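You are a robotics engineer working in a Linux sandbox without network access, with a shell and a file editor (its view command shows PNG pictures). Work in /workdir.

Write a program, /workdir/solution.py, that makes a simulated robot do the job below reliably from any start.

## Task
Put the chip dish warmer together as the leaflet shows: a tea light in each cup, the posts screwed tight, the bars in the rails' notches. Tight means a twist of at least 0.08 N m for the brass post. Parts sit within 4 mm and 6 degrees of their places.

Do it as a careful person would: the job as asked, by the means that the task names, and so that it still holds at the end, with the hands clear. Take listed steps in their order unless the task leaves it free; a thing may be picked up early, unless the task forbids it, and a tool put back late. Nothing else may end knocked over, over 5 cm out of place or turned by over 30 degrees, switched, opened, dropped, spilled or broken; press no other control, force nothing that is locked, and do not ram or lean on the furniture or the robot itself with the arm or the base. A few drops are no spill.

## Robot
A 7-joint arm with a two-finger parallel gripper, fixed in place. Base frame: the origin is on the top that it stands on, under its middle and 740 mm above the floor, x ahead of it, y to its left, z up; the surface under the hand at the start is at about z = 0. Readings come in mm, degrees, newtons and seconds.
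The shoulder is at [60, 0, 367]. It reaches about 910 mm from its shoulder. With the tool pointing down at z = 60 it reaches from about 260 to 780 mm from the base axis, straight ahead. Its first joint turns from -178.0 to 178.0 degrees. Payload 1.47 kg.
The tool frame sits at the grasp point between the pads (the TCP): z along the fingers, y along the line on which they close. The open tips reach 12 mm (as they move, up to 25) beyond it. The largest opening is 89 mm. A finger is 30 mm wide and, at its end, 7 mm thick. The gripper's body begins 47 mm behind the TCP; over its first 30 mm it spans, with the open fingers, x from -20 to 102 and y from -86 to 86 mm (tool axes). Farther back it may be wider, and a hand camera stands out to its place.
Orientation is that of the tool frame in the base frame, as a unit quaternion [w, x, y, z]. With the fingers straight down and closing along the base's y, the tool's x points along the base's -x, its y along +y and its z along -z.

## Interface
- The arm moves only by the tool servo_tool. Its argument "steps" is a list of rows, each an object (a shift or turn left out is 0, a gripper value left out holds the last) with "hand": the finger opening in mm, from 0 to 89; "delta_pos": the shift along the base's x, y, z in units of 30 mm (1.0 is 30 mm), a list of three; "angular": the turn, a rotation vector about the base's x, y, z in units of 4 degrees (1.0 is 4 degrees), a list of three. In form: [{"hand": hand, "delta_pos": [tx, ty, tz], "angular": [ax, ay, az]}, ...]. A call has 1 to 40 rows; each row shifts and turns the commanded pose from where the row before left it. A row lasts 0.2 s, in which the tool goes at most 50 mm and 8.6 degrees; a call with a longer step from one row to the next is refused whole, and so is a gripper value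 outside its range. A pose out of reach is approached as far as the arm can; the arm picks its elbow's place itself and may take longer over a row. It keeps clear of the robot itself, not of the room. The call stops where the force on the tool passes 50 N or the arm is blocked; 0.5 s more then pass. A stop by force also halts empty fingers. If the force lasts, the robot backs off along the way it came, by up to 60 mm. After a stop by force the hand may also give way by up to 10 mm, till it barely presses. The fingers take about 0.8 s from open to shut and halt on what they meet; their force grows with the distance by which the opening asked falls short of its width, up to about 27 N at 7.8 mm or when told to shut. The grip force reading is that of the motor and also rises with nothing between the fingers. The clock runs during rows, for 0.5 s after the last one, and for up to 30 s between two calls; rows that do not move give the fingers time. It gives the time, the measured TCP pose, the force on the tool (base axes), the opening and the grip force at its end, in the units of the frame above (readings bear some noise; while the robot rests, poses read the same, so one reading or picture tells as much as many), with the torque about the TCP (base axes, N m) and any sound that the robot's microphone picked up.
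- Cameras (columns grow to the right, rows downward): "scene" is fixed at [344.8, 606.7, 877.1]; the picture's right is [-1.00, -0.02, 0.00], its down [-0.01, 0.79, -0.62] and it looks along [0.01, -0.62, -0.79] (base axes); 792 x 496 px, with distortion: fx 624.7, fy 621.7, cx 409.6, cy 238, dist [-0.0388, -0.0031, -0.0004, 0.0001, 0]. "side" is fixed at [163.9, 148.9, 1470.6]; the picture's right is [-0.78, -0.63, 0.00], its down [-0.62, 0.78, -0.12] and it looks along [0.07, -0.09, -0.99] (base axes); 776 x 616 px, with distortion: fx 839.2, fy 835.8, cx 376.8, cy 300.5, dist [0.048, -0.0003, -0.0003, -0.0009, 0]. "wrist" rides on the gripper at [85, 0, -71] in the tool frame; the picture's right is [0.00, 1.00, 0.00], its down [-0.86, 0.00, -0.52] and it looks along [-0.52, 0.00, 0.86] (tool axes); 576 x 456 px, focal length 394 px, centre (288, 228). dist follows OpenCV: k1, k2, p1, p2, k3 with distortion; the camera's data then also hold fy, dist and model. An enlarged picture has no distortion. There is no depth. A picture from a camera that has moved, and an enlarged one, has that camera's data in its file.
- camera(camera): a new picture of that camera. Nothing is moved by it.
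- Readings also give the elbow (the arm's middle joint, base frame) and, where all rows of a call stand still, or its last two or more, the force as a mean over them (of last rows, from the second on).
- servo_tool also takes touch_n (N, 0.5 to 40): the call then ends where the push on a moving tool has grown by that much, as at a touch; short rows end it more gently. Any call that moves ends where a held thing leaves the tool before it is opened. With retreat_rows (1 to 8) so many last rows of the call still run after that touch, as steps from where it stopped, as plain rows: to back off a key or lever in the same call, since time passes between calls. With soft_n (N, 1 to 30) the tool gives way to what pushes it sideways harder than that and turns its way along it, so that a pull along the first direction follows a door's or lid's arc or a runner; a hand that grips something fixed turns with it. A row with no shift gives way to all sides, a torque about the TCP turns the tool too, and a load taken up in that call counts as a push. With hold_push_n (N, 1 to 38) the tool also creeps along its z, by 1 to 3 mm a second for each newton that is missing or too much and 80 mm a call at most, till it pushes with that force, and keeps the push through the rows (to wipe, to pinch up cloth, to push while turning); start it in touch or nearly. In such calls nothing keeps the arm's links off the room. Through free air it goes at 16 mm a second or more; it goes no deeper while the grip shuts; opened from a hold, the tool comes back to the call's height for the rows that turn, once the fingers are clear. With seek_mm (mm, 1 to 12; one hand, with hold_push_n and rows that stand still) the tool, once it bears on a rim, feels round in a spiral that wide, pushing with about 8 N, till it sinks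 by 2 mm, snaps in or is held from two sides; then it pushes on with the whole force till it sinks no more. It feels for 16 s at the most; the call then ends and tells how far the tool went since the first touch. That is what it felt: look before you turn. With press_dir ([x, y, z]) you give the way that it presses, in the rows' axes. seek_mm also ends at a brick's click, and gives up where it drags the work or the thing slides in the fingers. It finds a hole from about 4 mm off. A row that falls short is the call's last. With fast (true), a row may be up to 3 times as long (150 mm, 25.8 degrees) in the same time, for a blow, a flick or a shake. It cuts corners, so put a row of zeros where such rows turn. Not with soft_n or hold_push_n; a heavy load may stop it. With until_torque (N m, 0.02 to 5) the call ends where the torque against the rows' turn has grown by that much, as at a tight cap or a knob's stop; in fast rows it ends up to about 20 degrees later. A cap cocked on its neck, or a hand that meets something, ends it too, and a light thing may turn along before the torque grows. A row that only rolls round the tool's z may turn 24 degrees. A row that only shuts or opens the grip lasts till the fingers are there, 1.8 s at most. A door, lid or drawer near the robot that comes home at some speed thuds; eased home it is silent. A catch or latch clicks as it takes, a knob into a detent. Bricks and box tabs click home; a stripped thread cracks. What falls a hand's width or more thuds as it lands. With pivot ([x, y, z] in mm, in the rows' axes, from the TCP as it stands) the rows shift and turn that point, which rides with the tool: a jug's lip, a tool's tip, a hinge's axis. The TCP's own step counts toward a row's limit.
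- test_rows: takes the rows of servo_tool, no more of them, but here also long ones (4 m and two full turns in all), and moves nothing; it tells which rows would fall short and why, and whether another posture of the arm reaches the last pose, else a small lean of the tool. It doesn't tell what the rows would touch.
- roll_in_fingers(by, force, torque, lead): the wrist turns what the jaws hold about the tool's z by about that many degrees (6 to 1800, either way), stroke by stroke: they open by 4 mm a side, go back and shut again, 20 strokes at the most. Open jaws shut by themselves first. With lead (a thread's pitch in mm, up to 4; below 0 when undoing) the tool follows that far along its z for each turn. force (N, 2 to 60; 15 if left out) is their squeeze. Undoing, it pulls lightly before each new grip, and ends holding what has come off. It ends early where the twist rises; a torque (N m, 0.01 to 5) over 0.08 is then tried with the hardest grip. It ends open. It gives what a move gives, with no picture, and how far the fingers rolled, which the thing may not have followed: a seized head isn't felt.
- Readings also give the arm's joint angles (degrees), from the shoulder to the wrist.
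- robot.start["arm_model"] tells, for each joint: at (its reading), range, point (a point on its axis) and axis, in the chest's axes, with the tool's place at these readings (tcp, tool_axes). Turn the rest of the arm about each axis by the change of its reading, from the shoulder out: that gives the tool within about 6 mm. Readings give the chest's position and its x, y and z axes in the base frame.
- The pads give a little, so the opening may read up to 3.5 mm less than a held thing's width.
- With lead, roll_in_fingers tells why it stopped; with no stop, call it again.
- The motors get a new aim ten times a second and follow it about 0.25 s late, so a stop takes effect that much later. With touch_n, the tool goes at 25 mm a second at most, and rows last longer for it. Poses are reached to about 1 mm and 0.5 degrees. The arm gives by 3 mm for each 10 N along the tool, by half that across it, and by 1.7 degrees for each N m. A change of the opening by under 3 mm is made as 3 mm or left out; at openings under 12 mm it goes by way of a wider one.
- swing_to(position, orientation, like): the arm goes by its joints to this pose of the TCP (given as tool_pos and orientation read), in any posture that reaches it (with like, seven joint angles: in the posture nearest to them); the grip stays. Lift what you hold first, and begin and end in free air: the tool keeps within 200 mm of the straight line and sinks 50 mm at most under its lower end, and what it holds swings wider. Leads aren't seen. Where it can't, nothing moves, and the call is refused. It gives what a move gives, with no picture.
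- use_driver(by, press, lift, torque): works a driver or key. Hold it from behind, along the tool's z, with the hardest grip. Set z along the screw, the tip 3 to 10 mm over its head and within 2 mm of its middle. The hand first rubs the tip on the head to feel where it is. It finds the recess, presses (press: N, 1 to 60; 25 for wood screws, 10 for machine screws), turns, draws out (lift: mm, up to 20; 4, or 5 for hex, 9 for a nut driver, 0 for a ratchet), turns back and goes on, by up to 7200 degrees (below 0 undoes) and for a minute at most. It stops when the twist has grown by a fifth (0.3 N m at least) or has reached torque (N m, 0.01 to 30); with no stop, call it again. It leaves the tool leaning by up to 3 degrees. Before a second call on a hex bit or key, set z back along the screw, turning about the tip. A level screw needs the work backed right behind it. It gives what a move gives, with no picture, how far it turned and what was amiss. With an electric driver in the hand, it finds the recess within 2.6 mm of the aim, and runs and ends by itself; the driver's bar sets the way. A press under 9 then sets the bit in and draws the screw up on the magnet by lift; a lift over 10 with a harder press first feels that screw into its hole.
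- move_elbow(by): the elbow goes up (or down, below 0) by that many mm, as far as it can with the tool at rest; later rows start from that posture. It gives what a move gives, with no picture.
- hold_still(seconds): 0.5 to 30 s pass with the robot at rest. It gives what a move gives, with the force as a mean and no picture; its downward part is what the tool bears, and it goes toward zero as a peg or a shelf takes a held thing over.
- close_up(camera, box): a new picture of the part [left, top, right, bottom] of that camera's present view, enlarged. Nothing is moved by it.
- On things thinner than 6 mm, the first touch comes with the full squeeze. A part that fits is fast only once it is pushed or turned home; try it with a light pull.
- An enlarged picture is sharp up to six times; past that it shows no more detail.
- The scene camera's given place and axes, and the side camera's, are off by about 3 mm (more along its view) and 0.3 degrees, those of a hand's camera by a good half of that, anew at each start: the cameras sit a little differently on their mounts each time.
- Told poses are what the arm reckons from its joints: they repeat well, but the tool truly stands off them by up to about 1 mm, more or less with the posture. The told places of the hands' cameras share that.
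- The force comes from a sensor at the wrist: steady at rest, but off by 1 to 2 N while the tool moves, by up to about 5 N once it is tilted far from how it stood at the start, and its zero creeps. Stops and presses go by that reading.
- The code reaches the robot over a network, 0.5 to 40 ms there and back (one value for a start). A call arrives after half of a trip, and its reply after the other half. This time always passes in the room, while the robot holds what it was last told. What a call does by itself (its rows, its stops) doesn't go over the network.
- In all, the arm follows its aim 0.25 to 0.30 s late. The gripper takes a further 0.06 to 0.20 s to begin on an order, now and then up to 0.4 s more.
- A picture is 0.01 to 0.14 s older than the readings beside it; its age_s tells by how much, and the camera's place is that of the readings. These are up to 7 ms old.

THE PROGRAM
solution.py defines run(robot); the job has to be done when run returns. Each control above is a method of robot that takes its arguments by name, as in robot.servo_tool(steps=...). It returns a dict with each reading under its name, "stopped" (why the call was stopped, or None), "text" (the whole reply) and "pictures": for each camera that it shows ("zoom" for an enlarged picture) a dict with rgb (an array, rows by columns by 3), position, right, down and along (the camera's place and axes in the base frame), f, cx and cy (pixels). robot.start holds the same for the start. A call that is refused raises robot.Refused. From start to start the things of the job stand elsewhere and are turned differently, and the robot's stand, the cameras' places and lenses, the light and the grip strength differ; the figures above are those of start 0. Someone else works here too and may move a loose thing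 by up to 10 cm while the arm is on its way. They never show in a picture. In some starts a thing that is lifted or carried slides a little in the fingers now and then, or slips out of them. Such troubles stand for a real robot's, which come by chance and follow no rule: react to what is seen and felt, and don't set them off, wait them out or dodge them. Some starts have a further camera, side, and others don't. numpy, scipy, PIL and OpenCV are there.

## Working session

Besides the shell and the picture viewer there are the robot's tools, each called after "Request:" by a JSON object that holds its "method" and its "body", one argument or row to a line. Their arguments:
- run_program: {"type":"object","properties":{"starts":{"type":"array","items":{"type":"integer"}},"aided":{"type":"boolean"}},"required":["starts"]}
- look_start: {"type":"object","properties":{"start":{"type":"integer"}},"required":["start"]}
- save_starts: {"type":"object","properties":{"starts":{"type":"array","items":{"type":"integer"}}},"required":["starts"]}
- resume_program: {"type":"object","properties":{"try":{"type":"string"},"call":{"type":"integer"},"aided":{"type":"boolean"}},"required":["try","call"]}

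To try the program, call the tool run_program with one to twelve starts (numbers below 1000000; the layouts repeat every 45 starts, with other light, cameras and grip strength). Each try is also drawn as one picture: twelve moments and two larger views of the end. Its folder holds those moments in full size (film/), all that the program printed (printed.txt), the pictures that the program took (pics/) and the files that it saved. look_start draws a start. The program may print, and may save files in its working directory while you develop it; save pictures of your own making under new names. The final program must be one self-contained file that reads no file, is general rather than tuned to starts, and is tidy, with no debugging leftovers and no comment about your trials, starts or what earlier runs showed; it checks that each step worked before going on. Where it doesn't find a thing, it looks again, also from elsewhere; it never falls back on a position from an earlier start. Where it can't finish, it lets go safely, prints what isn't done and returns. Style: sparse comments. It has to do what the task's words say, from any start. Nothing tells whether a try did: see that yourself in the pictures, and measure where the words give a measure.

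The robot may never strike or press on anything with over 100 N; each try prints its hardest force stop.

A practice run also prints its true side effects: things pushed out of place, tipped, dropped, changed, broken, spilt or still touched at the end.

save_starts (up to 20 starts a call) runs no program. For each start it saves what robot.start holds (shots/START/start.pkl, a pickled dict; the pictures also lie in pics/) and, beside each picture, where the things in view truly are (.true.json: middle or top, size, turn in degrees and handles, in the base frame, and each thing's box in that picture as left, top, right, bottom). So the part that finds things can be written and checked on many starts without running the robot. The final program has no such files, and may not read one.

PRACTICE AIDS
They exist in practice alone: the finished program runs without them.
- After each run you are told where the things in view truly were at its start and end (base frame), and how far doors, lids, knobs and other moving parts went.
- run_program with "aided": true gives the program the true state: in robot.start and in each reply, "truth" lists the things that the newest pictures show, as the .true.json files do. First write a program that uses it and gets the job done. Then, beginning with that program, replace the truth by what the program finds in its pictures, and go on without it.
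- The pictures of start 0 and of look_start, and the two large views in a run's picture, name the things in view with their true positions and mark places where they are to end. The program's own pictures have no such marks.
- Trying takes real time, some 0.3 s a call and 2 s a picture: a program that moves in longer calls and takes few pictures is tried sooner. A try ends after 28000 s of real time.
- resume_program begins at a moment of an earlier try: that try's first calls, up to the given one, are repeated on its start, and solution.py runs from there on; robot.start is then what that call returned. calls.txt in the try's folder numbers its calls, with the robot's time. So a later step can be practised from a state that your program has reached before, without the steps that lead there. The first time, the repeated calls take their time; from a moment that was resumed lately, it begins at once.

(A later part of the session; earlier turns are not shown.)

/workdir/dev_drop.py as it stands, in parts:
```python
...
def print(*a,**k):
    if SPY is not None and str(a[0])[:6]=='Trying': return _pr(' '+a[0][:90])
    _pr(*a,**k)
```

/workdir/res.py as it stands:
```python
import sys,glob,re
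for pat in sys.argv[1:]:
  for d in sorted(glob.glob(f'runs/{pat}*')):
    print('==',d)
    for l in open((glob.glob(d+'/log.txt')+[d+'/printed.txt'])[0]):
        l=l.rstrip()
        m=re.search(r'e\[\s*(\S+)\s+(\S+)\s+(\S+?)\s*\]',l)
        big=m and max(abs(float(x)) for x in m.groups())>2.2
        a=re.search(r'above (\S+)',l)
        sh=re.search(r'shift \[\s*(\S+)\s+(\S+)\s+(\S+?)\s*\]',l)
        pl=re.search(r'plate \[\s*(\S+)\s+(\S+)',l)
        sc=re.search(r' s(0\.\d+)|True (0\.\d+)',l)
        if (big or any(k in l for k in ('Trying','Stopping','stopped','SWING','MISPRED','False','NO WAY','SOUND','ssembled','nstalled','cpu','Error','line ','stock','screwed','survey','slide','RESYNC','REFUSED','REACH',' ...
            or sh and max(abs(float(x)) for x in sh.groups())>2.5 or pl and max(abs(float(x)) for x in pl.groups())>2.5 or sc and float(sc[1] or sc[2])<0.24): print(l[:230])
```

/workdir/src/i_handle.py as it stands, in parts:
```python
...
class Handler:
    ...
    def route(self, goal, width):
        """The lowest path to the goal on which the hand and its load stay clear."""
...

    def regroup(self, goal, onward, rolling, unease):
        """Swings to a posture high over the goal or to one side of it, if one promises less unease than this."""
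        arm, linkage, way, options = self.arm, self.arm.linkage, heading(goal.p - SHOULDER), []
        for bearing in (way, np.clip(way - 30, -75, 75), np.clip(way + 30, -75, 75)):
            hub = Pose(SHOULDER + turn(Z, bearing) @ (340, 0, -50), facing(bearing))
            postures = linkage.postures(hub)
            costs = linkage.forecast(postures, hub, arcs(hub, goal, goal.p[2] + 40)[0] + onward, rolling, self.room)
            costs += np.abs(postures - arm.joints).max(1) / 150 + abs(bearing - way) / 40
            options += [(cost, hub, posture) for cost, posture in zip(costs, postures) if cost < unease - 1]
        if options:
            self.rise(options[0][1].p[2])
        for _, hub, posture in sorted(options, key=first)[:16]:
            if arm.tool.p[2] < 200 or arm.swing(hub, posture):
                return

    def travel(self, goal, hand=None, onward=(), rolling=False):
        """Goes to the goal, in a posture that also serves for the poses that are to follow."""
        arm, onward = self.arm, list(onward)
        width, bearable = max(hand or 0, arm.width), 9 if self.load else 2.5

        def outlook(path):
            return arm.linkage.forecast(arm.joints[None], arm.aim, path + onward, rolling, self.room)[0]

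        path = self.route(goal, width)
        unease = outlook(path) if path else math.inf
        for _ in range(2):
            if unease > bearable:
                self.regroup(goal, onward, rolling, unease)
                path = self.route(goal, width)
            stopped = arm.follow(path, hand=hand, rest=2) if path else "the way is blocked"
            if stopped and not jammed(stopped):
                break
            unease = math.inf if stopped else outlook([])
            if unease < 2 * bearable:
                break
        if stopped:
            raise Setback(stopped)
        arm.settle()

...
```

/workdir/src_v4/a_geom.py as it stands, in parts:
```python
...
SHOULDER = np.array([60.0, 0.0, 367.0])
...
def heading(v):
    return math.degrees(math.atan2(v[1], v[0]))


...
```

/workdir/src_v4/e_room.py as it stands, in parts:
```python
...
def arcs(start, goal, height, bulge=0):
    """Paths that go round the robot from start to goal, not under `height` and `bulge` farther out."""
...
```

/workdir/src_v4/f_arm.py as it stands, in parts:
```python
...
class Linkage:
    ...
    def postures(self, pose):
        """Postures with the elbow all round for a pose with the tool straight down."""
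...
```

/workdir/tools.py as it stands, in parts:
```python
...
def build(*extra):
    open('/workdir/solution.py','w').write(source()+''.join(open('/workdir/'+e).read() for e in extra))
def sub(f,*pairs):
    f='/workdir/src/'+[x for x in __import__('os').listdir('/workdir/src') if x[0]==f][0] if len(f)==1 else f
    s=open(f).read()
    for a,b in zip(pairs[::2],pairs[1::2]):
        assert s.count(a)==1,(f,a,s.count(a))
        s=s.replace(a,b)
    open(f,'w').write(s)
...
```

```bash
cd /workdir && cat src/j_job.py; cat mock.py; cat mock_before.txt | cut -c1-160
```

```text
# ---------------------------------------------------------------- the job

SEATS = ([(CUP, flat(x, 0, 7)) for x in RINGS] + [(LIGHT, flat(x, 0, 13.5)) for x in RINGS]
         + [(POST, flat(x, y, 32.5)) for x, y in STUDS] + [(RAIL, seat) for seat in RAIL_SEATS]
         + [(BAR, flat(x, 0, 65.7, 90)) for x in sorted(NOTCHES, key=abs)])
# How far over its seat each part is let go or begins to thread, and how far it is lowered into it before that.
SHORT = {CUP: 0.0, LIGHT: 2.5, POST: 3.8, RAIL: 0.0, BAR: 0.0}
ENTRY = {CUP: 3.0, LIGHT: 7.5, POST: 8.2, RAIL: 15.0, BAR: 8.0}
STROKE, TIGHT = 240.0, 0.16


class Job(Handler):
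    def assemble(self):
        self.persist(self.survey)
        self.persist(self.slide_plate)
        for _ in range(3):
            for shape, seat in self.open_seats():
                self.persist(self.install, shape, seat)
            self.persist(self.inspect)
            if not self.open_seats():
                return

    def open_seats(self):
        things = self.room.things if self.room else []
        return [(shape, seat) for shape, seat in SEATS if not any(t.seat is seat for t in things)]

    def persist(self, step, *arguments):
        for _ in range(10):
            try:
                return step(*arguments)
            except Setback as setback:
                print(f"Trying again: {setback}.")
                if self.grasp:
                    self.room.failed_grasps.append(self.grasp)
                    self.grasp = None
                with contextlib.suppress(Setback):
                    self.recover()
        raise Setback("too many setbacks")

    def free_hand(self):
        """Sets down what the hand holds and draws it back."""
        arm, room = self.arm, self.room
        if self.load and self.holding():
            thing = self.load.thing
            with contextlib.suppress(Setback):
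                arm.move([arm.aim.shifted(20 * Z)], step=10)
                thing.pose = arm.tool * self.load.held
                self.set_down(resting_places(room, thing))
        if self.load and self.holding():
            arm.follow([arm.aim.at_height(TABLE_TOP)], step=4, touch_n=5)
        if self.load:
            room.things.remove(self.load.thing)
            opening, self.load = max(self.load.width, arm.width) + 9, None
            arm.follow([], hand=min(opening, 89))
        if arm.tool.p[2] < 130:
            arm.follow([backed(arm.aim, 30)], step=15)

    def recover(self):
        """Frees the hand and looks anew at everything near it."""
        if self.room is None:
            return
        room, spot = self.room, self.arm.tool.p * [1, 1, 0] + BOARD_TOP * Z
        self.free_hand()
        views = self.views_round(spot)
        over_plate = self.measure_plate()
        room.things = [t for t in room.things if t.seat or sum(v.sees(t.pose(t.shape.skin)).all() for v in views) < 2]
        for shape, seat in self.open_seats():
            if seat in room.tried_seats:
                self.verify(shape, seat, over_plate)
        self.take_stock_of_fallen(views, spot)
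        for shape, seat in self.open_seats():  # one may have fallen right into a seat
            gaps = [np.linalg.norm(t.pose.p - room.plate.pose(seat.p)) for t in room.loose(shape)]
            if shape is not POST and min(gaps, default=math.inf) < 4:
                self.verify(shape, seat, over_plate)

    def survey(self):
        """Finds the plate, roughly with the scene camera, and then everything with the wrist camera."""
        arm, self.room = self.arm, None
        picture = self.robot.camera(camera="scene")["pictures"]["scene"]
        plates = find_plate(View(picture, camera_of(picture)))
        try:
            if not plates:
                raise Setback("the plate doesn't show")
            self.room = Room(plates[0])
            pictures = [self.picture_of(self.room.board((u, v, 0))) for u, v in SURVEY]
            arm.calibrate(pictures)
            views = [arm.view(*picture) for picture in pictures]
            self.room = Room(self.fit_plate(views[SURVEY.index((0, -10))], afresh=True))
        except Setback:
            self.room = None
            aside = Pose(R=turn(Z, -35 if arm.aim.p[1] > 0 else 35)) * arm.aim
            arm.move([arm.aim.at_height(350), aside.at_height(350)])
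            raise
        self.take_stock(views)
        self.search(self.room.board((*OUTSKIRTS[0], 0)))

    def measure_plate(self):
        view = self.arm.view(*self.picture_of(self.room.plate.pose.p, 280))
        self.room.move_plate(self.fit_plate(view, afresh=True))
        return view

    def slide_plate(self):
        """Drags the plate clear of the robot's stand, by one of its far studs and then the other."""
        room = self.room
        goal, blocking = plate_shift(room)
        if goal is None:
            return
        for thing in blocking:
            self.relocate(thing, resting_places(room, thing, away_from=goal))
        for _ in range(6):
            left, stud = max((across(goal(stud) - room.plate.pose(stud)), stud)
                             for stud in ((-STUD_X, -STUD_Y, 0), (STUD_X, -STUD_Y, 0)))
            if left < 5:
                return
            self.drag(stud, goal(stud))
            self.measure_plate()
        raise Setback("the plate doesn't follow")

    def drag(self, stud, target):
        """Pinches the stud, with the fingers closing along its way, and takes it to the target."""
        arm, room, width = self.arm, self.room, 2 * STUD.solids[0].radius
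        way, height = heading(target - room.plate.pose(stud)), (tip_depth(width) + 3.5) * Z
        tool = min((Pose(room.plate.pose(stud) + height, facing(way + side)) for side in (90, -90)), key=strain)
        self.travel(backed(tool), width + 22, onward=[tool, tool.shifted(target - room.plate.pose(stud))])
        room.move_plate(self.fit_plate(self.look()))
        tool = Pose(room.plate.pose(stud) + height, tool.R)
        arm.move([backed(tool, 18), tool], step=5, touch_n=6)
        arm.move([], hand=0)
        if abs(arm.width - width) < 3.6:
            end = Pose((*target[:2], tool.p[2]), tool.R)
            with contextlib.suppress(Setback):
                arm.move([end], step=2.5, rest=2, touch_n=28)
                arm.align(end, 1.5)
        arm.move([backed(arm.aim)], step=15, hand=width + 22, wait=2)

    def install(self, shape, seat):
        """Fetches the handiest part of this shape, standing it up or moving it into the open first if need be."""
        room = self.room
        if not room.loose(shape):
            self.take_stock_of_fallen(self.views_round(room.plate.pose.p), room.plate.pose.p)
            self.search(room.plate.pose.p, shape)
        self.tighten_posts_on_studs()
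        if (shape, seat) not in self.open_seats():
            return
        if not room.loose(shape):
            raise Setback(f"no {shape.name} is to be seen")
        strays = [t for t in room.things if not t.seat and room.support(t.pose.p) > BOARD_TOP + 5]
        for thing in strays:
            if thing.shape is not shape:
                self.relocate(thing, resting_places(room, thing))

        def next_step(thing):
            if upright(thing.pose) or shape is BAR:
                places = seat_places(thing, room.plate.pose * seat.shifted(SHORT[shape] * Z))
            else:
                places = righting_places(room, thing)
            return best_grasp(room, thing, places)[0], thing, places

        things = [t for t in strays if t.shape is shape] or room.loose(shape)
        for _ in range(7):
            for group in ([t for t in things if upright(t.pose)], things):
                cost, thing, places = min(map(next_step, group), key=first, default=NOTHING)
                if cost <= TOO_HARD:
                    break
            if cost > TOO_HARD:
                _, thing, places = min((way_out(room, t) for t in things), key=first)
                self.relocate(thing, places)
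            elif upright(thing.pose) or shape is BAR:
                self.pick(thing, places)
                return self.insert(seat, places)
            else:
                self.relocate(thing, places)
                thing.pose = flat(*thing.pose.p[:2], BOARD_TOP - shape.bounds.low[2], heading(thing.pose.R[:, 0]))
            things = [thing]
        raise Setback(f"the {shape.name} can't be brought to its place")

    def tighten_posts_on_studs(self):
        """A post that already stands on a stud may be fast to it, so it isn't lifted."""
        for thing, (shape, seat) in itertools.product(self.room.loose(POST), self.open_seats()):
            home = self.room.plate.pose * seat
            if shape is POST and upright(thing.pose) and across(thing.pose.p - home.p) < 12:
                thing.pose = home
                self.straddle(thing, turned_places(POST, home))
                self.finish(seat, self.load.width + 15)

    def aim_at(self, shape, place):
        """Measures the load and what it goes onto; returns the corrected place."""
        room, view = self.room, self.look()
        seat = room.plate.pose.inv() * place
        self.refit_load(view)
        room.move_plate(self.fit_plate(view))
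        place = room.plate.pose * seat
        if shape is POST:
            guides = [(STUD, room.plate.pose * flat(*seat.p[:2], 0))]
        else:
            under = {LIGHT: CUP, BAR: RAIL}.get(shape)
            guides = [(under, t.pose) for t in room.things
                      if t.shape is under and t.seat and across(t.pose.p - place.p) < under.radius]
        view, shifts = view.without([(shape, self.load.thing.pose)]), []
        for guide, expected in guides:
            score, pose = fit(guide, expected, [view], (1.5, 1.5, 0.2, 0.05, 0.05, 0.2), reach=1.6)
            shifts += [pose.p - expected.p] * (score > 0.25)
        return place.shifted(np.mean(shifts or [0 * Z], axis=0) * [1, 1, 0])

    def insert(self, seat, places):
        thing, arm, room = self.load.thing, self.arm, self.room
        shape = thing.shape
        room.tried_seats += [seat] * (shape is not POST)
        for _ in range(3):
            place, opening = self.carry(places, ENTRY[shape] + 27)
            place = self.aim_at(shape, place)
            places, home = [(0, place)], (place * self.load.held.inv()).p[2] + max(ENTRY[shape] / 2, 2.2)
            self.lower(place, ENTRY[shape])
            if arm.tool.p[2] > home:
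                arm.call("servo_tool", steps=[{}] * 3, hold_push_n=6, seek_mm=3, press_dir=[0, 0, -1])
            if arm.tool.p[2] < home:
                break
            arm.move([arm.aim.shifted(15 * Z)], step=10)
        else:
            raise Setback(f"the {shape.name} won't go in")
        self.finish(seat, opening)

    def finish(self, seat, opening):
        """Leaves the load at its seat, screwed tight if it is a post."""
        room, thing = self.room, self.load.thing
        tight = thing.shape is not POST or self.screw()
        self.let_go(opening)
        if not tight:
            raise Setback("the post won't tighten")
        room.tried_seats.append(seat)
        if not self.verify(thing.shape, seat, self.look()):
            raise Setback(f"the {thing.shape.name} doesn't sit right")

    def screw(self):
        """Turns the post down in strokes and then in small steps, reading the twist at rest. Ends open."""
        arm, start, tight = self.arm, self.arm.joints[6], False
        pressing = arm.tool.p - 0.5 * Z
        go_back = functools.partial(arm.roll, at=pressing + 1.5 * Z, per_row=23, hand=self.load.width + 8, wait=2)
        for _ in range(9):
            if go_back(-STROKE / 2 - arm.joints[6]):
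                return False
            idle = arm.torque[2]
            stopped = arm.roll(STROKE, pressing, 12, hand=0, wait=1, until_torque=0.08)
            for _ in range(8 if stopped and "torque" in stopped else 0):
                stopped = arm.roll(6, arm.aim.p, 2, rest=2)
                tight = arm.torque[2] - idle > TIGHT
                if tight or stopped:
                    break
            if tight or stopped or not self.holding():
                break
        go_back(start - arm.joints[6])
        return tight

    def verify(self, shape, seat, view):
        """Notes what the view shows at a seat: the part in its place (True), a loose one astray, or none."""
        room, home = self.room, self.room.plate.pose * seat
        room.things = [t for t in room.things if t.shape is not shape or across(t.pose.p - home.p) > 15]
        view = view.without([(t.shape, t.pose) for t in room.things if t.pose.p[2] > home.p[2] + 3])
        tight = fit(shape, home, [view], (1.5, 1.5, 0.7, 0.5, 0.5, 0.5), reach=2)
        loose = fit(shape, home, [view], ASTRAY, reach=6)
        if shape is LIGHT:  # it may be caught aslant on the cup's rim
            starts = [home.shifted(6 * Z).turned(turn(Z, way) @ X, 25) for way in range(0, 360, 60)]
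            aslant = best_fit(shape, starts, [view], ASTRAY, reach=6)
            loose = aslant if aslant[0] > loose[0] + 0.15 else loose
        score, pose = loose if 0.85 * loose[0] > tight[0] + 0.03 else tight
        if score < 0.18 or not coloured(shape, score, filled(shape, pose, [view])[0]):
            return False
        sits = pose.near(home, 6, 9) if shape is LIGHT else pose.near(home, 4, 5)  # glare swells a tea light
        room.things.append(Thing(shape, home, seat) if sits else Thing(shape, pose))
        return sits

    def inspect(self):
        view = self.measure_plate()
        for shape, seat in SEATS:
            if shape is BAR:
                self.verify(shape, seat, view)

    def withdraw(self):
        if self.room:
            with contextlib.suppress(self.robot.Refused):
                self.free_hand()
                self.rise(220)


def run(robot):
    job = Job(robot)
    try:
        job.assemble()
    except (Setback, robot.Refused) as trouble:
        print(f"Stopping: {trouble}.")
    job.withdraw()
    missing = collections.Counter(shape.name for shape, _ in job.open_seats())
    listed = ", ".join(f"{n} x {name}" for name, n in missing.items())
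    print(f"Not installed: {listed}." if missing else "All assembled.")
import sys,time
from tools import *
G={}; exec(source(),G); globals().update(G)
import t11
np.set_printoptions(suppress=True,linewidth=200)
LOG=[]; U=[]
class MArm(Arm):
    def __init__(s):
        Arm.__init__(s,type('R',(),dict(start=load(0),Refused=KeyError))); s.rows_n=0
    def follow(s,path,step=49.,hand=None,wait=0,rest=0,**o):
        s.rows_n+=len(in_steps(s.aim,path,step))+wait+rest+2.5
        q=s.joints[None]; L=s.linkage
        for p in in_steps(s.aim,path,25,4.3):
            q=L.toward(q,p); m=np.minimum(q-L.low,L.high-q)[0]
            if np.delete(m,3).min()<3: LOG.append(f' LIMIT{q[0].round()}'); break
        s.joints=q[0]
        if path: s.aim=s.tool=path[-1]
        if hand is not None: s.width=s.job.load.width if hand==0 else hand
    def call(s,c,**k):
        if c=='swing_to':
            d=np.abs(k['like']-s.joints)
            if d[2]>200 or s.job.load and d[2]>140: LOG.append('REF'); return False
        if c=='swing_to': w,x,y,z=k['orientation']; s.aim=s.tool=Pose(k['position'],Rotation.from_quat([x,y,z,w]).as_matrix()); LOG.append('LOADSWING' if s.job.load else 'UNWIND'); LOG.append(f"[{np.abs(k['like']-s.joints).max():.0f}]"); s.joints=np.array(k['like']); return True
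    def picture(s): return ()
    def view(s): return None
    def settle(s): U.append(s.linkage.unease(s.joints[None],s.job.room)[0])
class MJob(Job):
    def __init__(s,room): s.arm=MArm(); s.arm.job=s; s.room=room; s.load=s.grasp=None; s.robot=s.arm.robot
    def survey(s): s.picture_of(s.room.board((-280,90,0)))
    def look(s): pass
    def refit(s,t,v): pass
    def refit_load(s,v): s.load.thing.pose=s.arm.tool*s.load.held
    def aim_at(s,sh,p): return p
    def verify(s,sh,seat,v):
        t=min(s.room.loose(sh),key=lambda t:across(t.pose.p-s.room.plate.pose(seat.p))); t.seat=seat; t.pose=s.room.plate.pose*seat; return True
    def screw(s): LOG.append(f"E{np.abs(s.arm.joints[[1,5]]).max():.0f}/{s.arm.linkage.unease(s.arm.joints[None],s.room)[0]:.0f}"); return True
    def inspect(s): s.picture_of(s.room.plate.pose.p,280)
    def recover(s): raise KeyError('recover')
    def lower(s,place,h,tolerance=0): s.arm.follow([place*s.load.held.inv()]); s.arm.settle(); return 0
    def let_go(s,o): LOG.append(f'>l{math.degrees(math.asin(s.arm.tool.R[2,0])):.0f},t{twist_of(s.arm.tool):.0f},o{o-s.load.width}'); Job.let_go(s,o)
    def pick(s,t,*a):
        r=Job.pick(s,t,*a); LOG.append(f' {t.shape.name[:3]}'+(f'(l{math.degrees(math.asin(s.arm.tool.R[2,0])):.0f},t{twist_of(s.arm.tool):.0f})')); return r
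    def slide(s,t,places):
        c,tool,shift=best_slide(s.room,t,places); LOG.append(f' NUDGE({t.shape.name},{c:.0f})')
        if tool is None: raise KeyError('noslide')
        s.travel(backed(tool),0,[tool]); t.pose=t.pose.shifted(.6*shift)
    def slide_plate(s):
        room=s.room; goal,bl=plate_shift(room)
        if goal is None: return
        for t in bl: s.relocate(t,resting_places(room,t,away_from=goal))
        for stud in ((-STUD_X,-STUD_Y,0),(STUD_X,-STUD_Y,0)):
            way=heading(goal(stud)-room.plate.pose(stud))
            tool=min((Pose(room.plate.pose(stud)+26.7*Z,facing(way+side)) for side in (90,-90)),key=strain)
            s.travel(backed(tool),28,[tool]); LOG.append(f' drag({across(goal(stud)-room.plate.pose(stud)):.0f},t{twist_of(tool):.0f},c{room.clearance([tool,Pose((*goal(stud)[:2],tool.p[2]),tool.R)],28,[room.plate]):.0f})')
        room.move_plate(goal); LOG.append(' SLIDE')
def room_of(s):
    room=Room(t11.plate_of(s)); room.plate.pose=Pose(room.plate.pose.p,room.plate.pose.R); room.board=Pose(room.board.p,room.board.R)
    for t in t11.room_of(s).things: room.things.append(Thing({x.name:x for x in COUNTS}[t.shape.name],Pose(t.pose.p,t.pose.R)))
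    p=load(s)['pictures']['scene']; v=View(p,camera_of(p))
    for t in room.loose(POST):
        if upright(t.pose): continue
        def sc(q):
            a=fit(POST,q,[v],(1.5,1.5,.5,.5,.5,1),reach=2); return a[0]*filled(POST,a[1],[v])[0]
        t.pose=max((t.pose,t.pose.turned(Z,180)),key=sc)
    return room
if __name__=='__main__':
  for s in map(int,sys.argv[1:]):
    LOG.clear(); U.clear(); t=time.time(); job=MJob(room_of(s)); job.search=lambda *a: None
    try: job.assemble(); res='ok'
    except (KeyError,Setback) as e: res='FAIL '+str(e)
    print(s,res,len(job.room.things),f'{time.time()-t:.0f}s rows {job.arm.rows_n*.2:.0f}s picks {sum(x[0]==" " for x in LOG)} unwinds {LOG.count("UNWIND")}+{LOG.count("LOADSWING")} refused {LOG.count("REF")} nudges {sum("NUDGE" in x for x in LOG)} limits {sum("LIMIT" in x for x in LOG)} U {np.sort(U)[-3:].round(1)} {[x for x in LOG if x[0]==chr(69)]}',''.join(LOG) if len(sys.argv)<6 or res!='ok' else '',flush=True)
0 ok 16 17s rows 295s picks 25 unwinds 8+0 refused 3 nudges 0 limits 0 U [1.8 4.5 6.3] [E56/0 E53/0 E60/0 E71/0] 
1 ok 16 19s rows 296s picks 25 unwinds 9+0 refused 0 nudges 0 limits 0 U [3.4 4.3 6. ] [E54/0 E52/0 E59/0 E48/0] 
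2 ok 16 17s rows 279s picks 23 unwinds 13+0 refused 0 nudges 0 limits 0 U [0.4 0.5 3.4] [E56/0 E54/0 E55/0 E67/0] 
3 ok 16 17s rows 270s picks 23 unwinds 6+0 refused 0 nudges 0 limits 0 U [1.  1.2 2.2] [E52/0 E54/0 E66/0 E58/0] 
4 ok 16 17s rows 292s picks 24 unwinds 8+0 refused 0 nudges 0 limits 0 U [1.2 1.4 2.1] [E58/0 E53/0 E54/0 E58/0] 
5 ok 16 13s rows 254s picks 22 unwinds 7+0 refused 0 nudges 0 limits 0 U [0.9 1.2 1.6] [E60/0 E57/0 E55/0 E67/0] 
6 ok 16 16s rows 291s picks 24 unwinds 11+0 refused 7 nudges 0 limits 0 U [0.3 0.4 1.7] [E56/0 E52/0 E66/0 E67/0] 
7 ok 16 17s rows 282s picks 24 unwinds 8+0 refused 4 nudges 0 limits 0 U [2.3 3.6 5.2] [E57/0 E53/0 E51/0 E61/0] 
8 ok 16 17s rows 297s picks 23 unwinds 11+0 refused 29 nudges 0 limits 0 U [ 2.4  9.3 18. ] [E63/0 E61/0 E44/0 E80/9] 
9 ok 16 15s rows 283s picks 24 unwinds 7+0 refused 0 nudges 0 limits 0 U [0.7 1.1 1.3] [E53/0 E54/0 E56/0 E56/0] 
10 ok 16 18s rows 303s picks 25 unwinds 9+0 refused 0 nudges 0 limits 0 U [0.8 1.3 1.3] [E38/0 E54/0 E70/0 E68/0] 
11 ok 16 15s rows 281s picks 23 unwinds 11+1 refused 0 nudges 0 limits 0 U [ 0.8  0.9 10.6] [E56/0 E53/0 E51/0 E63/0] 
12 ok 16 18s rows 295s picks 24 unwinds 9+0 refused 0 nudges 0 limits 0 U [0.4 0.4 0.9] [E57/0 E54/0 E51/0 E67/0] 
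13 ok 16 20s rows 287s picks 24 unwinds 8+0 refused 0 nudges 0 limits 0 U [1.  1.1 1.3] [E58/0 E53/0 E53/0 E57/0] 
14 ok 16 13s rows 268s picks 23 unwinds 9+0 refused 0 nudges 0 limits 0 U [1.  1.3 1.8] [E52/0 E54/0 E52/0 E59/0] 
15 ok 16 16s rows 310s picks 26 unwinds 8+0 refused 0 nudges 0 limits 0 U [1.1 1.5 2.9] [E55/0 E53/0 E54/0 E70/0] 
16 ok 16 18s rows 267s picks 22 unwinds 10+0 refused 0 nudges 0 limits 0 U [0.5 1.1 1.5] [E63/0 E51/0 E40/0 E69/0] 
17 ok 16 16s rows 275s picks 23 unwinds 8+0 refused 0 nudges 0 limits 0 U [1.1 1.1 1.1] [E60/0 E54/0 E57/0 E67/0] 
18 ok 16 14s rows 295s picks 25 unwinds 7+0 refused 0 nudges 0 limits 0 U [ 1.3  2.2 10.3] [E58/0 E53/0 E51/0 E58/0] 
19 ok 16 17s rows 288s picks 24 unwinds 9+0 refused 0 nudges 0 limits 0 U [0.5 0.7 0.9] [E38/0 E54/0 E68/0 E58/0] 
20 ok 16 19s rows 314s picks 25 unwinds 8+0 refused 48 nudges 0 limits 0 U [ 5.9 15.6 26.8] [E48/0 E39/0 E50/0 E81/16] 
21 ok 16 14s rows 257s picks 22 unwinds 8+0 refused 0 nudges 0 limits 0 U [0.4 0.5 0.9] [E43/0 E54/0 E56/0 E58/0] 
22 ok 16 18s rows 288s picks 24 unwinds 13+0 refused 0 nudges 0 limits 0 U [0.9 1.7 1.7] [E50/0 E54/0 E56/0 E68/0] 
23 ok 16 20s rows 308s picks 28 unwinds 8+1 refused 0 nudges 0 limits 4 U [ 2.4  4.7 18.9] [E58/0 E71/0 E43/0 E64/0] 
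24 ok 16 12s rows 266s picks 23 unwinds 7+0 refused 0 nudges 0 limits 0 U [0.7 0.9 1.3] [E44/0 E53/0 E56/0 E74/0] 
25 ok 16 13s rows 286s picks 22 unwinds 11+0 refused 0 nudges 0 limits 1 U [0.6 1.  2. ] [E60/0 E62/0 E52/0 E61/0] 
26 ok 16 13s rows 291s picks 25 unwinds 7+0 refused 5 nudges 0 limits 0 U [1.9 2.2 3.2] [E55/0 E54/0 E65/0 E40/0] 
27 ok 16 13s rows 293s picks 25 unwinds 6+0 refused 0 nudges 0 limits 0 U [1.  1.4 2.8] [E67/0 E54/0 E56/0 E63/0] 
28 ok 16 17s rows 302s picks 25 unwinds 8+0 refused 5 nudges 0 limits 0 U [1.2 1.2 2.5] [E50/0 E54/0 E61/0 E58/0] 
29 ok 16 12s rows 268s picks 23 unwinds 7+0 refused 0 nudges 0 limits 0 U [1.2 2.2 2.8] [E72/0 E52/0 E65/0 E57/0] 
30 ok 16 15s rows 287s picks 24 unwinds 9+0 refused 0 nudges 0 limits 0 U [0.4 1.  2.1] [E69/0 E54/0 E45/0 E59/0] 
31 ok 16 14s rows 290s picks 24 unwinds 9+0 refused 0 nudges 0 limits 0 U [1.2 2.2 3.5] [E56/0 E53/0 E42/0 E68/0] 
32 ok 16 13s rows 286s picks 24 unwinds 8+0 refused 0 nudges 0 limits 0 U [1.1 1.5 2.4] [E47/0 E56/0 E42/0 E69/0] 
33 ok 16 17s rows 278s picks 23 unwinds 7+0 refused 7 nudges 0 limits 0 U [1.  1.1 1.5] [E55/0 E60/0 E71/0 E58/0] 
34 ok 16 13s rows 279s picks 23 unwinds 11+0 refused 0 nudges 0 limits 0 U [1.4 2.5 3.4] [E56/0 E54/0 E66/0 E77/0] 
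35 ok 16 14s rows 277s picks 23 unwinds 9+0 refused 0 nudges 0 limits 0 U [1.  1.  1.5] [E45/0 E53/0 E70/0 E68/0] 
36 ok 16 14s rows 297s picks 25 unwinds 9+0 refused 0 nudges 0 limits 0 U [0.5 0.6 1.2] [E64/0 E52/0 E52/0 E69/0] 
37 ok 16 18s rows 307s picks 25 unwinds 10+0 refused 0 nudges 0 limits 0 U [0.4 1.9 2.7] [E53/0 E47/0 E60/0 E70/0] 
38 ok 16 22s rows 307s picks 25 unwinds 11+0 refused 0 nudges 0 limits 0 U [0.1 0.2 0.3] [E54/0 E51/0 E51/0 E70/0] 
39 ok 16 18s rows 291s picks 25 unwinds 5+0 refused 0 nudges 0 limits 0 U [0.9 1.5 1.6] [E57/0 E54/0 E43/0 E63/0] 
40 ok 16 15s rows 272s picks 23 unwinds 10+0 refused 1 nudges 0 limits 0 U [0.4 0.9 1.1] [E61/0 E53/0 E49/0 E48/0] 
41 ok 16 17s rows 272s picks 23 unwinds 7+0 refused 0 nudges 0 limits 0 U [0.9 1.4 1.9] [E46/0 E54/0 E51/0 E58/0] 
42 ok 16 19s rows 291s picks 24 unwinds 12+0 refused 0 nudges 0 limits 0 U [0.4 0.7 1.5] [E56/0 E54/0 E52/0 E65/0] 
43 ok 16 16s rows 294s picks 25 unwinds 6+0 refused 8 nudges 0 limits 0 U [3.1 3.9 4.8] [E69/0 E53/0 E64/0 E57/0] 
44 ok 16 16s rows 286s picks 24 unwinds 6+0 refused 0 nudges 0 limits 0 U [0.7 0.8 1. ] [E59/0 E40/0 E56/0 E58/0] 
```

```bash
cd /workdir && cp -r src src_v5 && python3 - <<'E'
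from tools import *
sub('i','''    def regroup(self, goal, onward, rolling, unease):
''','''    def outlook(self, postures, start, path, onward, rolling):
        """The unease ahead for each posture. With a post in hand, the arm can swing anew only if it leans back."""
        forecast = functools.partial(self.arm.linkage.forecast, postures, start, room=self.room)
        unease = forecast(path + onward, rolling)
        if rolling and not self.load:
            unease = np.minimum(unease, forecast(path + onward[:1], False) + np.where(postures[:, 1] < 0, 9, math.inf))
        return unease

    def regroup(self, goal, onward, rolling, unease):
''',
'''        arm, linkage, way, options = self.arm, self.arm.linkage, heading(goal.p - SHOULDER), []
''','''        arm, way, options = self.arm, heading(goal.p - SHOULDER), []
''',
'''            postures = linkage.postures(hub)
            costs = linkage.forecast(postures, hub, arcs(hub, goal, goal.p[2] + 40)[0] + onward, rolling, self.room)
''','''            postures = arm.linkage.postures(hub)
            costs = self.outlook(postures, hub, arcs(hub, goal, goal.p[2] + 40)[0], onward, rolling)
''',
'''

        def outlook(path):
            return arm.linkage.forecast(arm.joints[None], arm.aim, path + onward, rolling, self.room)[0]

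        path = self.route(goal, width)
        unease = outlook(path) if path else math.inf
''','''
        path = self.route(goal, width)
        unease = self.outlook(arm.joints[None], arm.aim, path, onward, rolling)[0] if path else math.inf
''',
'''else outlook([])''','''else self.outlook(arm.joints[None], arm.aim, [], onward, rolling)[0]''')
E
export OMP_NUM_THREADS=1 OPENBLAS_NUM_THREADS=1; python3 lint.py; python3 mock.py 8 & python3 mock.py 20; wait
```

```text
8 ok 16 15s rows 294s picks 23 unwinds 12+0 refused 1 nudges 0 limits 0 U [5.1 6.  7.2] ['E63/0', 'E61/0', 'E44/0', 'E83/6'] UNWIND[99] drag(72,t-82,c15)UNWIND[95] drag(31,t-62,c15) SLIDEUNWIND[181] cup(l0,t-6)>l0,t-4,o15 cup(l0,t4)>l0,t20,o15 cup(l10,t-2)>l10,t11,o15 tea(l0,t2)>l0,t-0,o15 tea(l0,t9)>l0,t14,o15 tea(l0,t-7)>l0,t5,o15 pos(l-35,t-52)>l55,t-42,o15UNWIND[98] pos(l0,t5)E63/0>l0,t5,o15UNWIND[68] pos(l50,t44)>l-40,t48,o15UNWIND[121] pos(l0,t5)E61/0>l0,t8,o15 pos(l-35,t-45)>l55,t-49,o15 pos(l0,t-2)E44/0>l0,t4,o15 pos(l-30,t21)>l60,t-50,o15REFUNWIND[155]UNWIND[87] pos(l0,t-3)E83/6>l0,t-1,o15UNWIND[42] rai(l0,t-74)>l0,t63,o15UNWIND[127] rai(l0,t-79)>l0,t52,o15 bar(l-20,t-13)>l-20,t-28,o15 bar(l-20,t27)>l-20,t-35,o15UNWIND[82] bar(l-10,t42)>l-10,t-19,o15UNWIND[93] bar(l20,t-116)>l7,t-28,o15
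20 ok 16 16s rows 310s picks 25 unwinds 7+1 refused 0 nudges 0 limits 0 U [4.1 5.2 5.9] ['E48/0', 'E39/0', 'E50/0', 'E63/0'] UNWIND[99] drag(71,t-68,c15) drag(46,t-20,c0) SLIDE cup(l0,t-7)>l0,t-6,o15UNWIND[173] cup(l0,t1)>l0,t30,o15 cup(l10,t2)>l10,t13,o15 tea(l0,t5)>l0,t-3,o15 tea(l0,t6)>l0,t12,o15 tea(l0,t27)>l0,t6,o15UNWIND[86] pos(l50,t15)>l-40,t16,o15UNWIND[114] pos(l0,t2)E48/0>l0,t6,o15 pos(l10,t29)>l10,t18,o15 pos(l-30,t18)>l60,t-40,o15 pos(l0,t7)E39/0>l0,t9,o15 pos(l20,t-12)>l20,t-38,o15 pos(l55,t-37)>l-35,t-13,o15 pos(l0,t2)E50/0>l0,t6,o15 pos(l-35,t45)>l55,t-49,o15UNWIND[153]UNWIND[20] pos(l0,t-2)LOADSWING[109]E63/0>l0,t1,o15 rai(l0,t-79)>l0,t64,o15 rai(l0,t-81)>l0,t54,o15 bar(l-20,t-13)>l-20,t-26,o15 bar(l-20,t27)>l-20,t-34,o15 bar(l-20,t8)>l-20,t-17,o15UNWIND[72] bar(l-10,t38)>l-10,t-39,o15
```

```bash
cd /workdir && export OMP_NUM_THREADS=1 OPENBLAS_NUM_THREADS=1; (python3 mock.py $(seq 0 2 44) > m0.txt & python3 mock.py $(seq 1 2 44) > m1.txt; wait); cat m0.txt m1.txt | sort -n | tr -d "'," > mock_after.txt; python3 - <<'E'
import re
a=[l.strip() for l in open('/workdir/mock_before.txt')]; b=[l.strip() for l in open('/workdir/mock_after.txt')]
for x,y in zip(a,b):
    f=lambda s: re.sub(r' \d+s rows',' rows',s)
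    if f(x)!=f(y): print('-',f(x)); print('+',f(y))
E
```

```text
- 8 ok 16 rows 297s picks 23 unwinds 11+0 refused 29 nudges 0 limits 0 U [ 2.4  9.3 18. ] [E63/0 E61/0 E44/0 E80/9]
+ 8 ok 16 rows 294s picks 23 unwinds 12+0 refused 1 nudges 0 limits 0 U [5.1 6.  7.2] [E63/0 E61/0 E44/0 E83/6]
- 20 ok 16 rows 314s picks 25 unwinds 8+0 refused 48 nudges 0 limits 0 U [ 5.9 15.6 26.8] [E48/0 E39/0 E50/0 E81/16]
+ 20 ok 16 rows 310s picks 25 unwinds 7+1 refused 0 nudges 0 limits 0 U [4.1 5.2 5.9] [E48/0 E39/0 E50/0 E63/0]
- 23 ok 16 rows 308s picks 28 unwinds 8+1 refused 0 nudges 0 limits 4 U [ 2.4  4.7 18.9] [E58/0 E71/0 E43/0 E64/0]
+ 23 ok 16 rows 310s picks 26 unwinds 10+1 refused 0 nudges 0 limits 2 U [2.  2.4 4.7] [E58/0 E71/0 E43/0 E45/0]
```

```bash
cd /workdir && python3 -c "from tools import *; build('dev_hook.py')" && cat brief.sh
```

```text
python3 res.py $1 | grep -v "SWING\|REFUSED\|screwed True\|dragged\|stock\|survey\|slide_plate\|RESYNC\|MISPRED\|it sank\|^{'cam\|load bar shift \[ *-\?[01]\.\| plate \[.* s0\.[3-9]" | cut -c1-200
```

Request:
{"method": "run_program", "body": {
  "starts": [233,245,248,278,290,293]
}}

```text
start 233: the program ran to its end; ended at 747 s after 367 calls; force stops 0; side effects: none; picture: runs/062_start233/film.png
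truly, at the start (base frame, mm): candle cup middle [367.0, 587.0, 17.0], turned -36.0 degrees; tea light middle [207.0, 470.0, 20.0], turned -142.0 degrees; candle cup middle [388.0, 490.0, 17.0], turned 38.0 degrees; tea light middle [270.0, 490.0, 20.0], turned -90.0 degrees; candle cup middle [395.0, 408.0, 17.0], turned 162.0 degrees; tea light middle [231.0, 391.0, 20.0], turned -46.0 degrees; notched rail middle [399.0, -122.0, 18.0], turned 86.0 degrees; notched rail middle [323.0, -50.0, 18.0], turned -90.0 degrees; grid bar middle [205.0, 35.0, 18.0], turned -90.0 degrees; grid bar middle [202.0, -200.0, 9.0], turned 95.0 degrees; grid bar middle [205.0, -77.0, 18.0], turned -90.0 degrees; grid bar middle [205.0, -133.0, 18.0], turned -90.0 degrees; brass post middle [38.0, 550.0, 11.0], turned -157.0 degrees; brass post middle [78.0, 441.0, 11.0], turned 126.0 degrees; brass post middle [100.0, 479.0, 15.0], turned -141.0 degrees; brass post middle [141.0, 434.0, 21.0], turned 125.0 degrees
truly, at the end (base frame, mm): candle cup middle [270.0, 297.0, 31.0], turned -24.0 degrees; tea light middle [269.0, 297.0, 38.0], turned -164.0 degrees; candle cup middle [299.0, 181.0, 31.0], turned 15.0 degrees; tea light middle [298.0, 180.0, 38.0], turned -123.0 degrees; candle cup middle [285.0, 239.0, 31.0], turned 180.0 degrees; tea light middle [285.0, 239.0, 38.0], turned -60.0 degrees; notched rail middle [339.0, 253.0, 82.0], turned -75.0 degrees; notched rail middle [230.0, 225.0, 82.0], turned 105.0 degrees; grid bar middle [291.0, 215.0, 90.0], turned -76.0 degrees; grid bar middle [264.0, 312.0, 90.0], turned 104.0 degrees; grid bar middle [278.0, 264.0, 90.0], turned -75.0 degrees; grid bar middle [303.0, 167.0, 90.0], turned -76.0 degrees; brass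 post middle [258.0, 120.0, 57.0], turned 144.0 degrees; brass post middle [312.0, 358.0, 57.0], turned -180.0 degrees; brass post middle [203.0, 329.0, 57.0], turned 1.0 degrees; brass post middle [366.0, 148.0, 57.0], turned 35.0 degrees
#365 All assembled.

start 245: the program ran to its end; ended at 793 s after 403 calls; force stops 0; side effects: none; picture: runs/062_start245/film.png
truly, at the start (base frame, mm): candle cup middle [415.0, 570.0, 17.0], turned -97.0 degrees; tea light middle [282.0, 567.0, 20.0], turned 153.0 degrees; candle cup middle [355.0, 490.0, 17.0], turned -90.0 degrees; tea light middle [235.0, 472.0, 20.0], turned -137.0 degrees; candle cup middle [380.0, 241.0, 17.0], turned 61.0 degrees; tea light middle [270.0, 410.0, 20.0], turned -90.0 degrees; notched rail middle [387.0, -50.0, 18.0], turned -90.0 degrees; notched rail middle [323.0, -50.0, 18.0], turned -90.0 degrees; grid bar middle [205.0, 35.0, 18.0], turned -90.0 degrees; grid bar middle [205.0, -21.0, 18.0], turned -90.0 degrees; grid bar middle [205.0, -77.0, 18.0], turned -90.0 degrees; grid bar middle [205.0, -192.0, 15.0], turned 80.0 degrees; brass post middle [175.0, 643.0, 12.0], turned 18.0 degrees; brass post middle [90.0, 403.0, 11.0], turned 164.0 degrees; brass post middle [107.0, 442.0, 16.0], turned -141.0 degrees; brass post middle [152.0, 508.0, 21.0], turned -175.0 degrees
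truly, at the end (base frame, mm): candle cup middle [243.0, 302.0, 31.0], turned -88.0 degrees; tea light middle [263.0, 245.0, 38.0], turned 146.0 degrees; candle cup middle [263.0, 246.0, 31.0], turned -81.0 degrees; tea light middle [285.0, 189.0, 38.0], turned -161.0 degrees; candle cup middle [285.0, 190.0, 31.0], turned 67.0 degrees; tea light middle [243.0, 301.0, 38.0], turned -113.0 degrees; notched rail middle [211.0, 226.0, 82.0], turned 111.0 degrees; notched rail middle [317.0, 266.0, 82.0], turned 111.0 degrees; grid bar middle [256.0, 270.0, 90.0], turned -69.0 degrees; grid bar middle [237.0, 317.0, 90.0], turned -69.0 degrees; grid bar middle [291.0, 177.0, 90.0], turned -69.0 degrees; grid bar middle [273.0, 223.0, 90.0], turned 111.0 degrees; brass post middle [278.0, 368.0, 57.0], turned -67.0 degrees; brass post middle [354.0, 165.0, 57.0], turned -4.0 degrees; brass post middle [250.0, 126.0, 57.0], turned 141.0 degrees; brass post middle [173.0, 328.0, 57.0], turned 112.0 degrees
#398 All assembled.

start 248: the program ran to its end; ended at 1036 s after 523 calls; force stops 0; side effects: none; picture: runs/062_start248/film.png
truly, at the start (base frame, mm): candle cup middle [311.0, 500.0, 17.0], turned 174.0 degrees; tea light middle [237.0, 525.0, 18.0], turned 100.0 degrees; candle cup middle [369.0, 398.0, 17.0], turned -102.0 degrees; tea light middle [415.0, 492.0, 20.0], turned 22.0 degrees; candle cup middle [279.0, 290.0, 17.0], turned -77.0 degrees; tea light middle [222.0, 354.0, 20.0], turned 85.0 degrees; notched rail middle [410.0, -106.0, 18.0], turned 91.0 degrees; notched rail middle [323.0, -150.0, 18.0], turned -90.0 degrees; grid bar middle [205.0, -65.0, 18.0], turned -90.0 degrees; grid bar middle [205.0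, -121.0, 18.0], turned -90.0 degrees; grid bar middle [205.0, -177.0, 18.0], turned -90.0 degrees; grid bar middle [205.0, -233.0, 18.0], turned -90.0 degrees; brass post middle [180.0, 511.0, 21.0], turned -104.0 degrees; brass post middle [146.0, 365.0, 21.0], turned 68.0 degrees; brass post middle [127.0, 405.0, 21.0], turned -113.0 degrees; brass post middle [86.0, 345.0, 11.0], turned 102.0 degrees
truly, at the end (base frame, mm): candle cup middle [270.0, 185.0, 31.0], turned 168.0 degrees; tea light middle [269.0, 185.0, 38.0], turned 120.0 degrees; candle cup middle [289.0, 130.0, 31.0], turned -95.0 degrees; tea light middle [288.0, 131.0, 38.0], turned -15.0 degrees; candle cup middle [309.0, 74.0, 31.0], turned -107.0 degrees; tea light middle [308.0, 73.0, 38.0], turned 38.0 degrees; notched rail middle [237.0, 111.0, 82.0], turned -71.0 degrees; notched rail middle [341.0, 148.0, 82.0], turned 109.0 degrees; grid bar middle [312.0, 59.0, 90.0], turned -70.0 degrees; grid bar middle [264.0, 200.0, 90.0], turned -71.0 degrees; grid bar middle [280.0, 153.0, 90.0], turned -71.0 degrees; grid bar middle [297.0, 106.0, 90.0], turned -71.0 degrees; brass post middle [378.0, 46.0, 57.0], turned 47.0 degrees; brass post middle [307.0, 250.0, 57.0], turned 169.0 degrees; brass post middle [201.0, 213.0, 57.0], turned 33.0 degrees; brass post middle [272.0, 9.0, 57.0], turned -11.0 degrees
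#316 Trying again: stopped in row 4: the held thing left the tool; the commanded pose is now the measured one.
#335 Trying again: no way to take the rail.
#368 Trying again: stopped in row 4: the held thing left the tool; the commanded pose is now the measured one.
#395 Trying again: the rail is not where it was.
#408 Trying again: the rail is not where it was.
#428 Trying again: the plate is not where it was.
#515 All assembled.

start 278: the program ran to its end; ended at 809 s after 413 calls; force stops 0; side effects: none; picture: runs/062_start278/film.png
truly, at the start (base frame, mm): candle cup middle [367.0, 587.0, 17.0], turned -36.0 degrees; tea light middle [207.0, 470.0, 20.0], turned -142.0 degrees; candle cup middle [388.0, 490.0, 17.0], turned 38.0 degrees; tea light middle [270.0, 490.0, 20.0], turned -90.0 degrees; candle cup middle [395.0, 408.0, 17.0], turned 162.0 degrees; tea light middle [231.0, 391.0, 20.0], turned -46.0 degrees; notched rail middle [399.0, -122.0, 18.0], turned 86.0 degrees; notched rail middle [323.0, -50.0, 18.0], turned -90.0 degrees; grid bar middle [205.0, 35.0, 18.0], turned -90.0 degrees; grid bar middle [202.0, -200.0, 9.0], turned 95.0 degrees; grid bar middle [205.0, -77.0, 18.0], turned -90.0 degrees; grid bar middle [205.0, -133.0, 18.0], turned -90.0 degrees; brass post middle [38.0, 550.0, 11.0], turned -157.0 degrees; brass post middle [78.0, 441.0, 11.0], turned 126.0 degrees; brass post middle [100.0, 479.0, 15.0], turned -141.0 degrees; brass post middle [141.0, 434.0, 21.0], turned 125.0 degrees
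truly, at the end (base frame, mm): candle cup middle [270.0, 297.0, 31.0], turned -37.0 degrees; tea light middle [300.0, 181.0, 38.0], turned 176.0 degrees; candle cup middle [301.0, 181.0, 31.0], turned 11.0 degrees; tea light middle [270.0, 296.0, 38.0], turned -99.0 degrees; candle cup middle [286.0, 240.0, 31.0], turned 152.0 degrees; tea light middle [286.0, 240.0, 38.0], turned -61.0 degrees; notched rail middle [340.0, 254.0, 82.0], turned -76.0 degrees; notched rail middle [232.0, 227.0, 82.0], turned 105.0 degrees; grid bar middle [291.0, 216.0, 90.0], turned -75.0 degrees; grid bar middle [266.0, 314.0, 90.0], turned 104.0 degrees; grid bar middle [279.0, 265.0, 90.0], turned -76.0 degrees; grid bar middle [304.0, 168.0, 90.0], turned -76.0 degrees; brass post middle [258.0, 121.0, 57.0], turned 142.0 degrees; brass post middle [313.0, 358.0, 57.0], turned 165.0 degrees; brass post middle [205.0, 331.0, 57.0], turned 12.0 degrees; brass post middle [367.0, 149.0, 57.0], turned 44.0 degrees
#41 Trying again: the cup is not where it was.
#168 Trying again: stopped in row 10: the force on the tool changed by as much as was asked; the commanded pose now lies on the row's line, as far along as the tool got.
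#410 All assembled.

start 290: the program ran to its end; ended at 803 s after 406 calls; force stops 0; side effects: none; picture: runs/062_start290/film.png
truly, at the start (base frame, mm): candle cup middle [415.0, 570.0, 17.0], turned -97.0 degrees; tea light middle [282.0, 567.0, 20.0], turned 153.0 degrees; candle cup middle [355.0, 490.0, 17.0], turned -90.0 degrees; tea light middle [235.0, 472.0, 20.0], turned -137.0 degrees; candle cup middle [380.0, 241.0, 17.0], turned 61.0 degrees; tea light middle [270.0, 410.0, 20.0], turned -90.0 degrees; notched rail middle [387.0, -50.0, 18.0], turned -90.0 degrees; notched rail middle [323.0, -50.0, 18.0], turned -90.0 degrees; grid bar middle [205.0, 35.0, 18.0], turned -90.0 degrees; grid bar middle [205.0, -21.0, 18.0], turned -90.0 degrees; grid bar middle [205.0, -77.0, 18.0], turned -90.0 degrees; grid bar middle [205.0, -192.0, 15.0], turned 80.0 degrees; brass post middle [175.0, 643.0, 12.0], turned 18.0 degrees; brass post middle [90.0, 403.0, 11.0], turned 164.0 degrees; brass post middle [107.0, 442.0, 16.0], turned -141.0 degrees; brass post middle [152.0, 508.0, 21.0], turned -175.0 degrees
truly, at the end (base frame, mm): candle cup middle [245.0, 304.0, 31.0], turned -91.0 degrees; tea light middle [267.0, 246.0, 38.0], turned 147.0 degrees; candle cup middle [289.0, 192.0, 31.0], turned -108.0 degrees; tea light middle [288.0, 192.0, 38.0], turned -169.0 degrees; candle cup middle [266.0, 247.0, 31.0], turned 106.0 degrees; tea light middle [245.0, 303.0, 38.0], turned -115.0 degrees; notched rail middle [214.0, 228.0, 82.0], turned 111.0 degrees; notched rail middle [319.0, 269.0, 82.0], turned 111.0 degrees; grid bar middle [293.0, 178.0, 90.0], turned -69.0 degrees; grid bar middle [240.0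, 318.0, 90.0], turned -69.0 degrees; grid bar middle [258.0, 272.0, 90.0], turned -69.0 degrees; grid bar middle [276.0, 225.0, 90.0], turned 111.0 degrees; brass post middle [176.0, 329.0, 57.0], turned -21.0 degrees; brass post middle [357.0, 167.0, 57.0], turned -1.0 degrees; brass post middle [253.0, 127.0, 57.0], turned -122.0 degrees; brass post middle [281.0, 369.0, 57.0], turned 96.0 degrees
#247 Trying again: no way to take the post.
#390 All assembled.

start 293: the program ran to its end; ended at 762 s after 362 calls; force stops 0; side effects: none; picture: runs/062_start293/film.png
truly, at the start (base frame, mm): candle cup middle [311.0, 500.0, 17.0], turned 174.0 degrees; tea light middle [236.0, 525.0, 18.0], turned 100.0 degrees; candle cup middle [369.0, 398.0, 17.0], turned -102.0 degrees; tea light middle [415.0, 492.0, 20.0], turned 22.0 degrees; candle cup middle [279.0, 290.0, 17.0], turned -77.0 degrees; tea light middle [222.0, 354.0, 20.0], turned 85.0 degrees; notched rail middle [410.0, -106.0, 18.0], turned 91.0 degrees; notched rail middle [323.0, -150.0, 18.0], turned -90.0 degrees; grid bar middle [205.0, -65.0, 18.0], turned -90.0 degrees; grid bar middle [205.0, -121.0, 18.0], turned -90.0 degrees; grid bar middle [205.0, -177.0, 18.0], turned -90.0 degrees; grid bar middle [205.0, -233.0, 18.0], turned -90.0 degrees; brass post middle [180.0, 511.0, 21.0], turned -104.0 degrees; brass post middle [146.0, 365.0, 21.0], turned 68.0 degrees; brass post middle [127.0, 405.0, 21.0], turned -113.0 degrees; brass post middle [86.0, 345.0, 11.0], turned 102.0 degrees
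truly, at the end (base frame, mm): candle cup middle [310.0, 72.0, 31.0], turned 123.0 degrees; tea light middle [270.0, 186.0, 38.0], turned 15.0 degrees; candle cup middle [291.0, 127.0, 31.0], turned -96.0 degrees; tea light middle [291.0, 126.0, 38.0], turned 21.0 degrees; candle cup middle [270.0, 185.0, 31.0], turned -112.0 degrees; tea light middle [310.0, 72.0, 38.0], turned 36.0 degrees; notched rail middle [238.0, 109.0, 82.0], turned -71.0 degrees; notched rail middle [344.0, 146.0, 82.0], turned 109.0 degrees; grid bar middle [315.0, 56.0, 90.0], turned -71.0 degrees; grid bar middle [267.0, 198.0, 90.0], turned -71.0 degrees; grid bar middle [282.0, 151.0, 90.0], turned -71.0 degrees; grid bar middle [299.0, 103.0, 90.0], turned -71.0 degrees; brass post middle [379.0, 45.0, 57.0], turned 35.0 degrees; brass post middle [308.0, 249.0, 57.0], turned -174.0 degrees; brass post middle [203.0, 212.0, 57.0], turned 25.0 degrees; brass post middle [273.0, 8.0, 57.0], turned -27.0 degrees
#362 All assembled.
```

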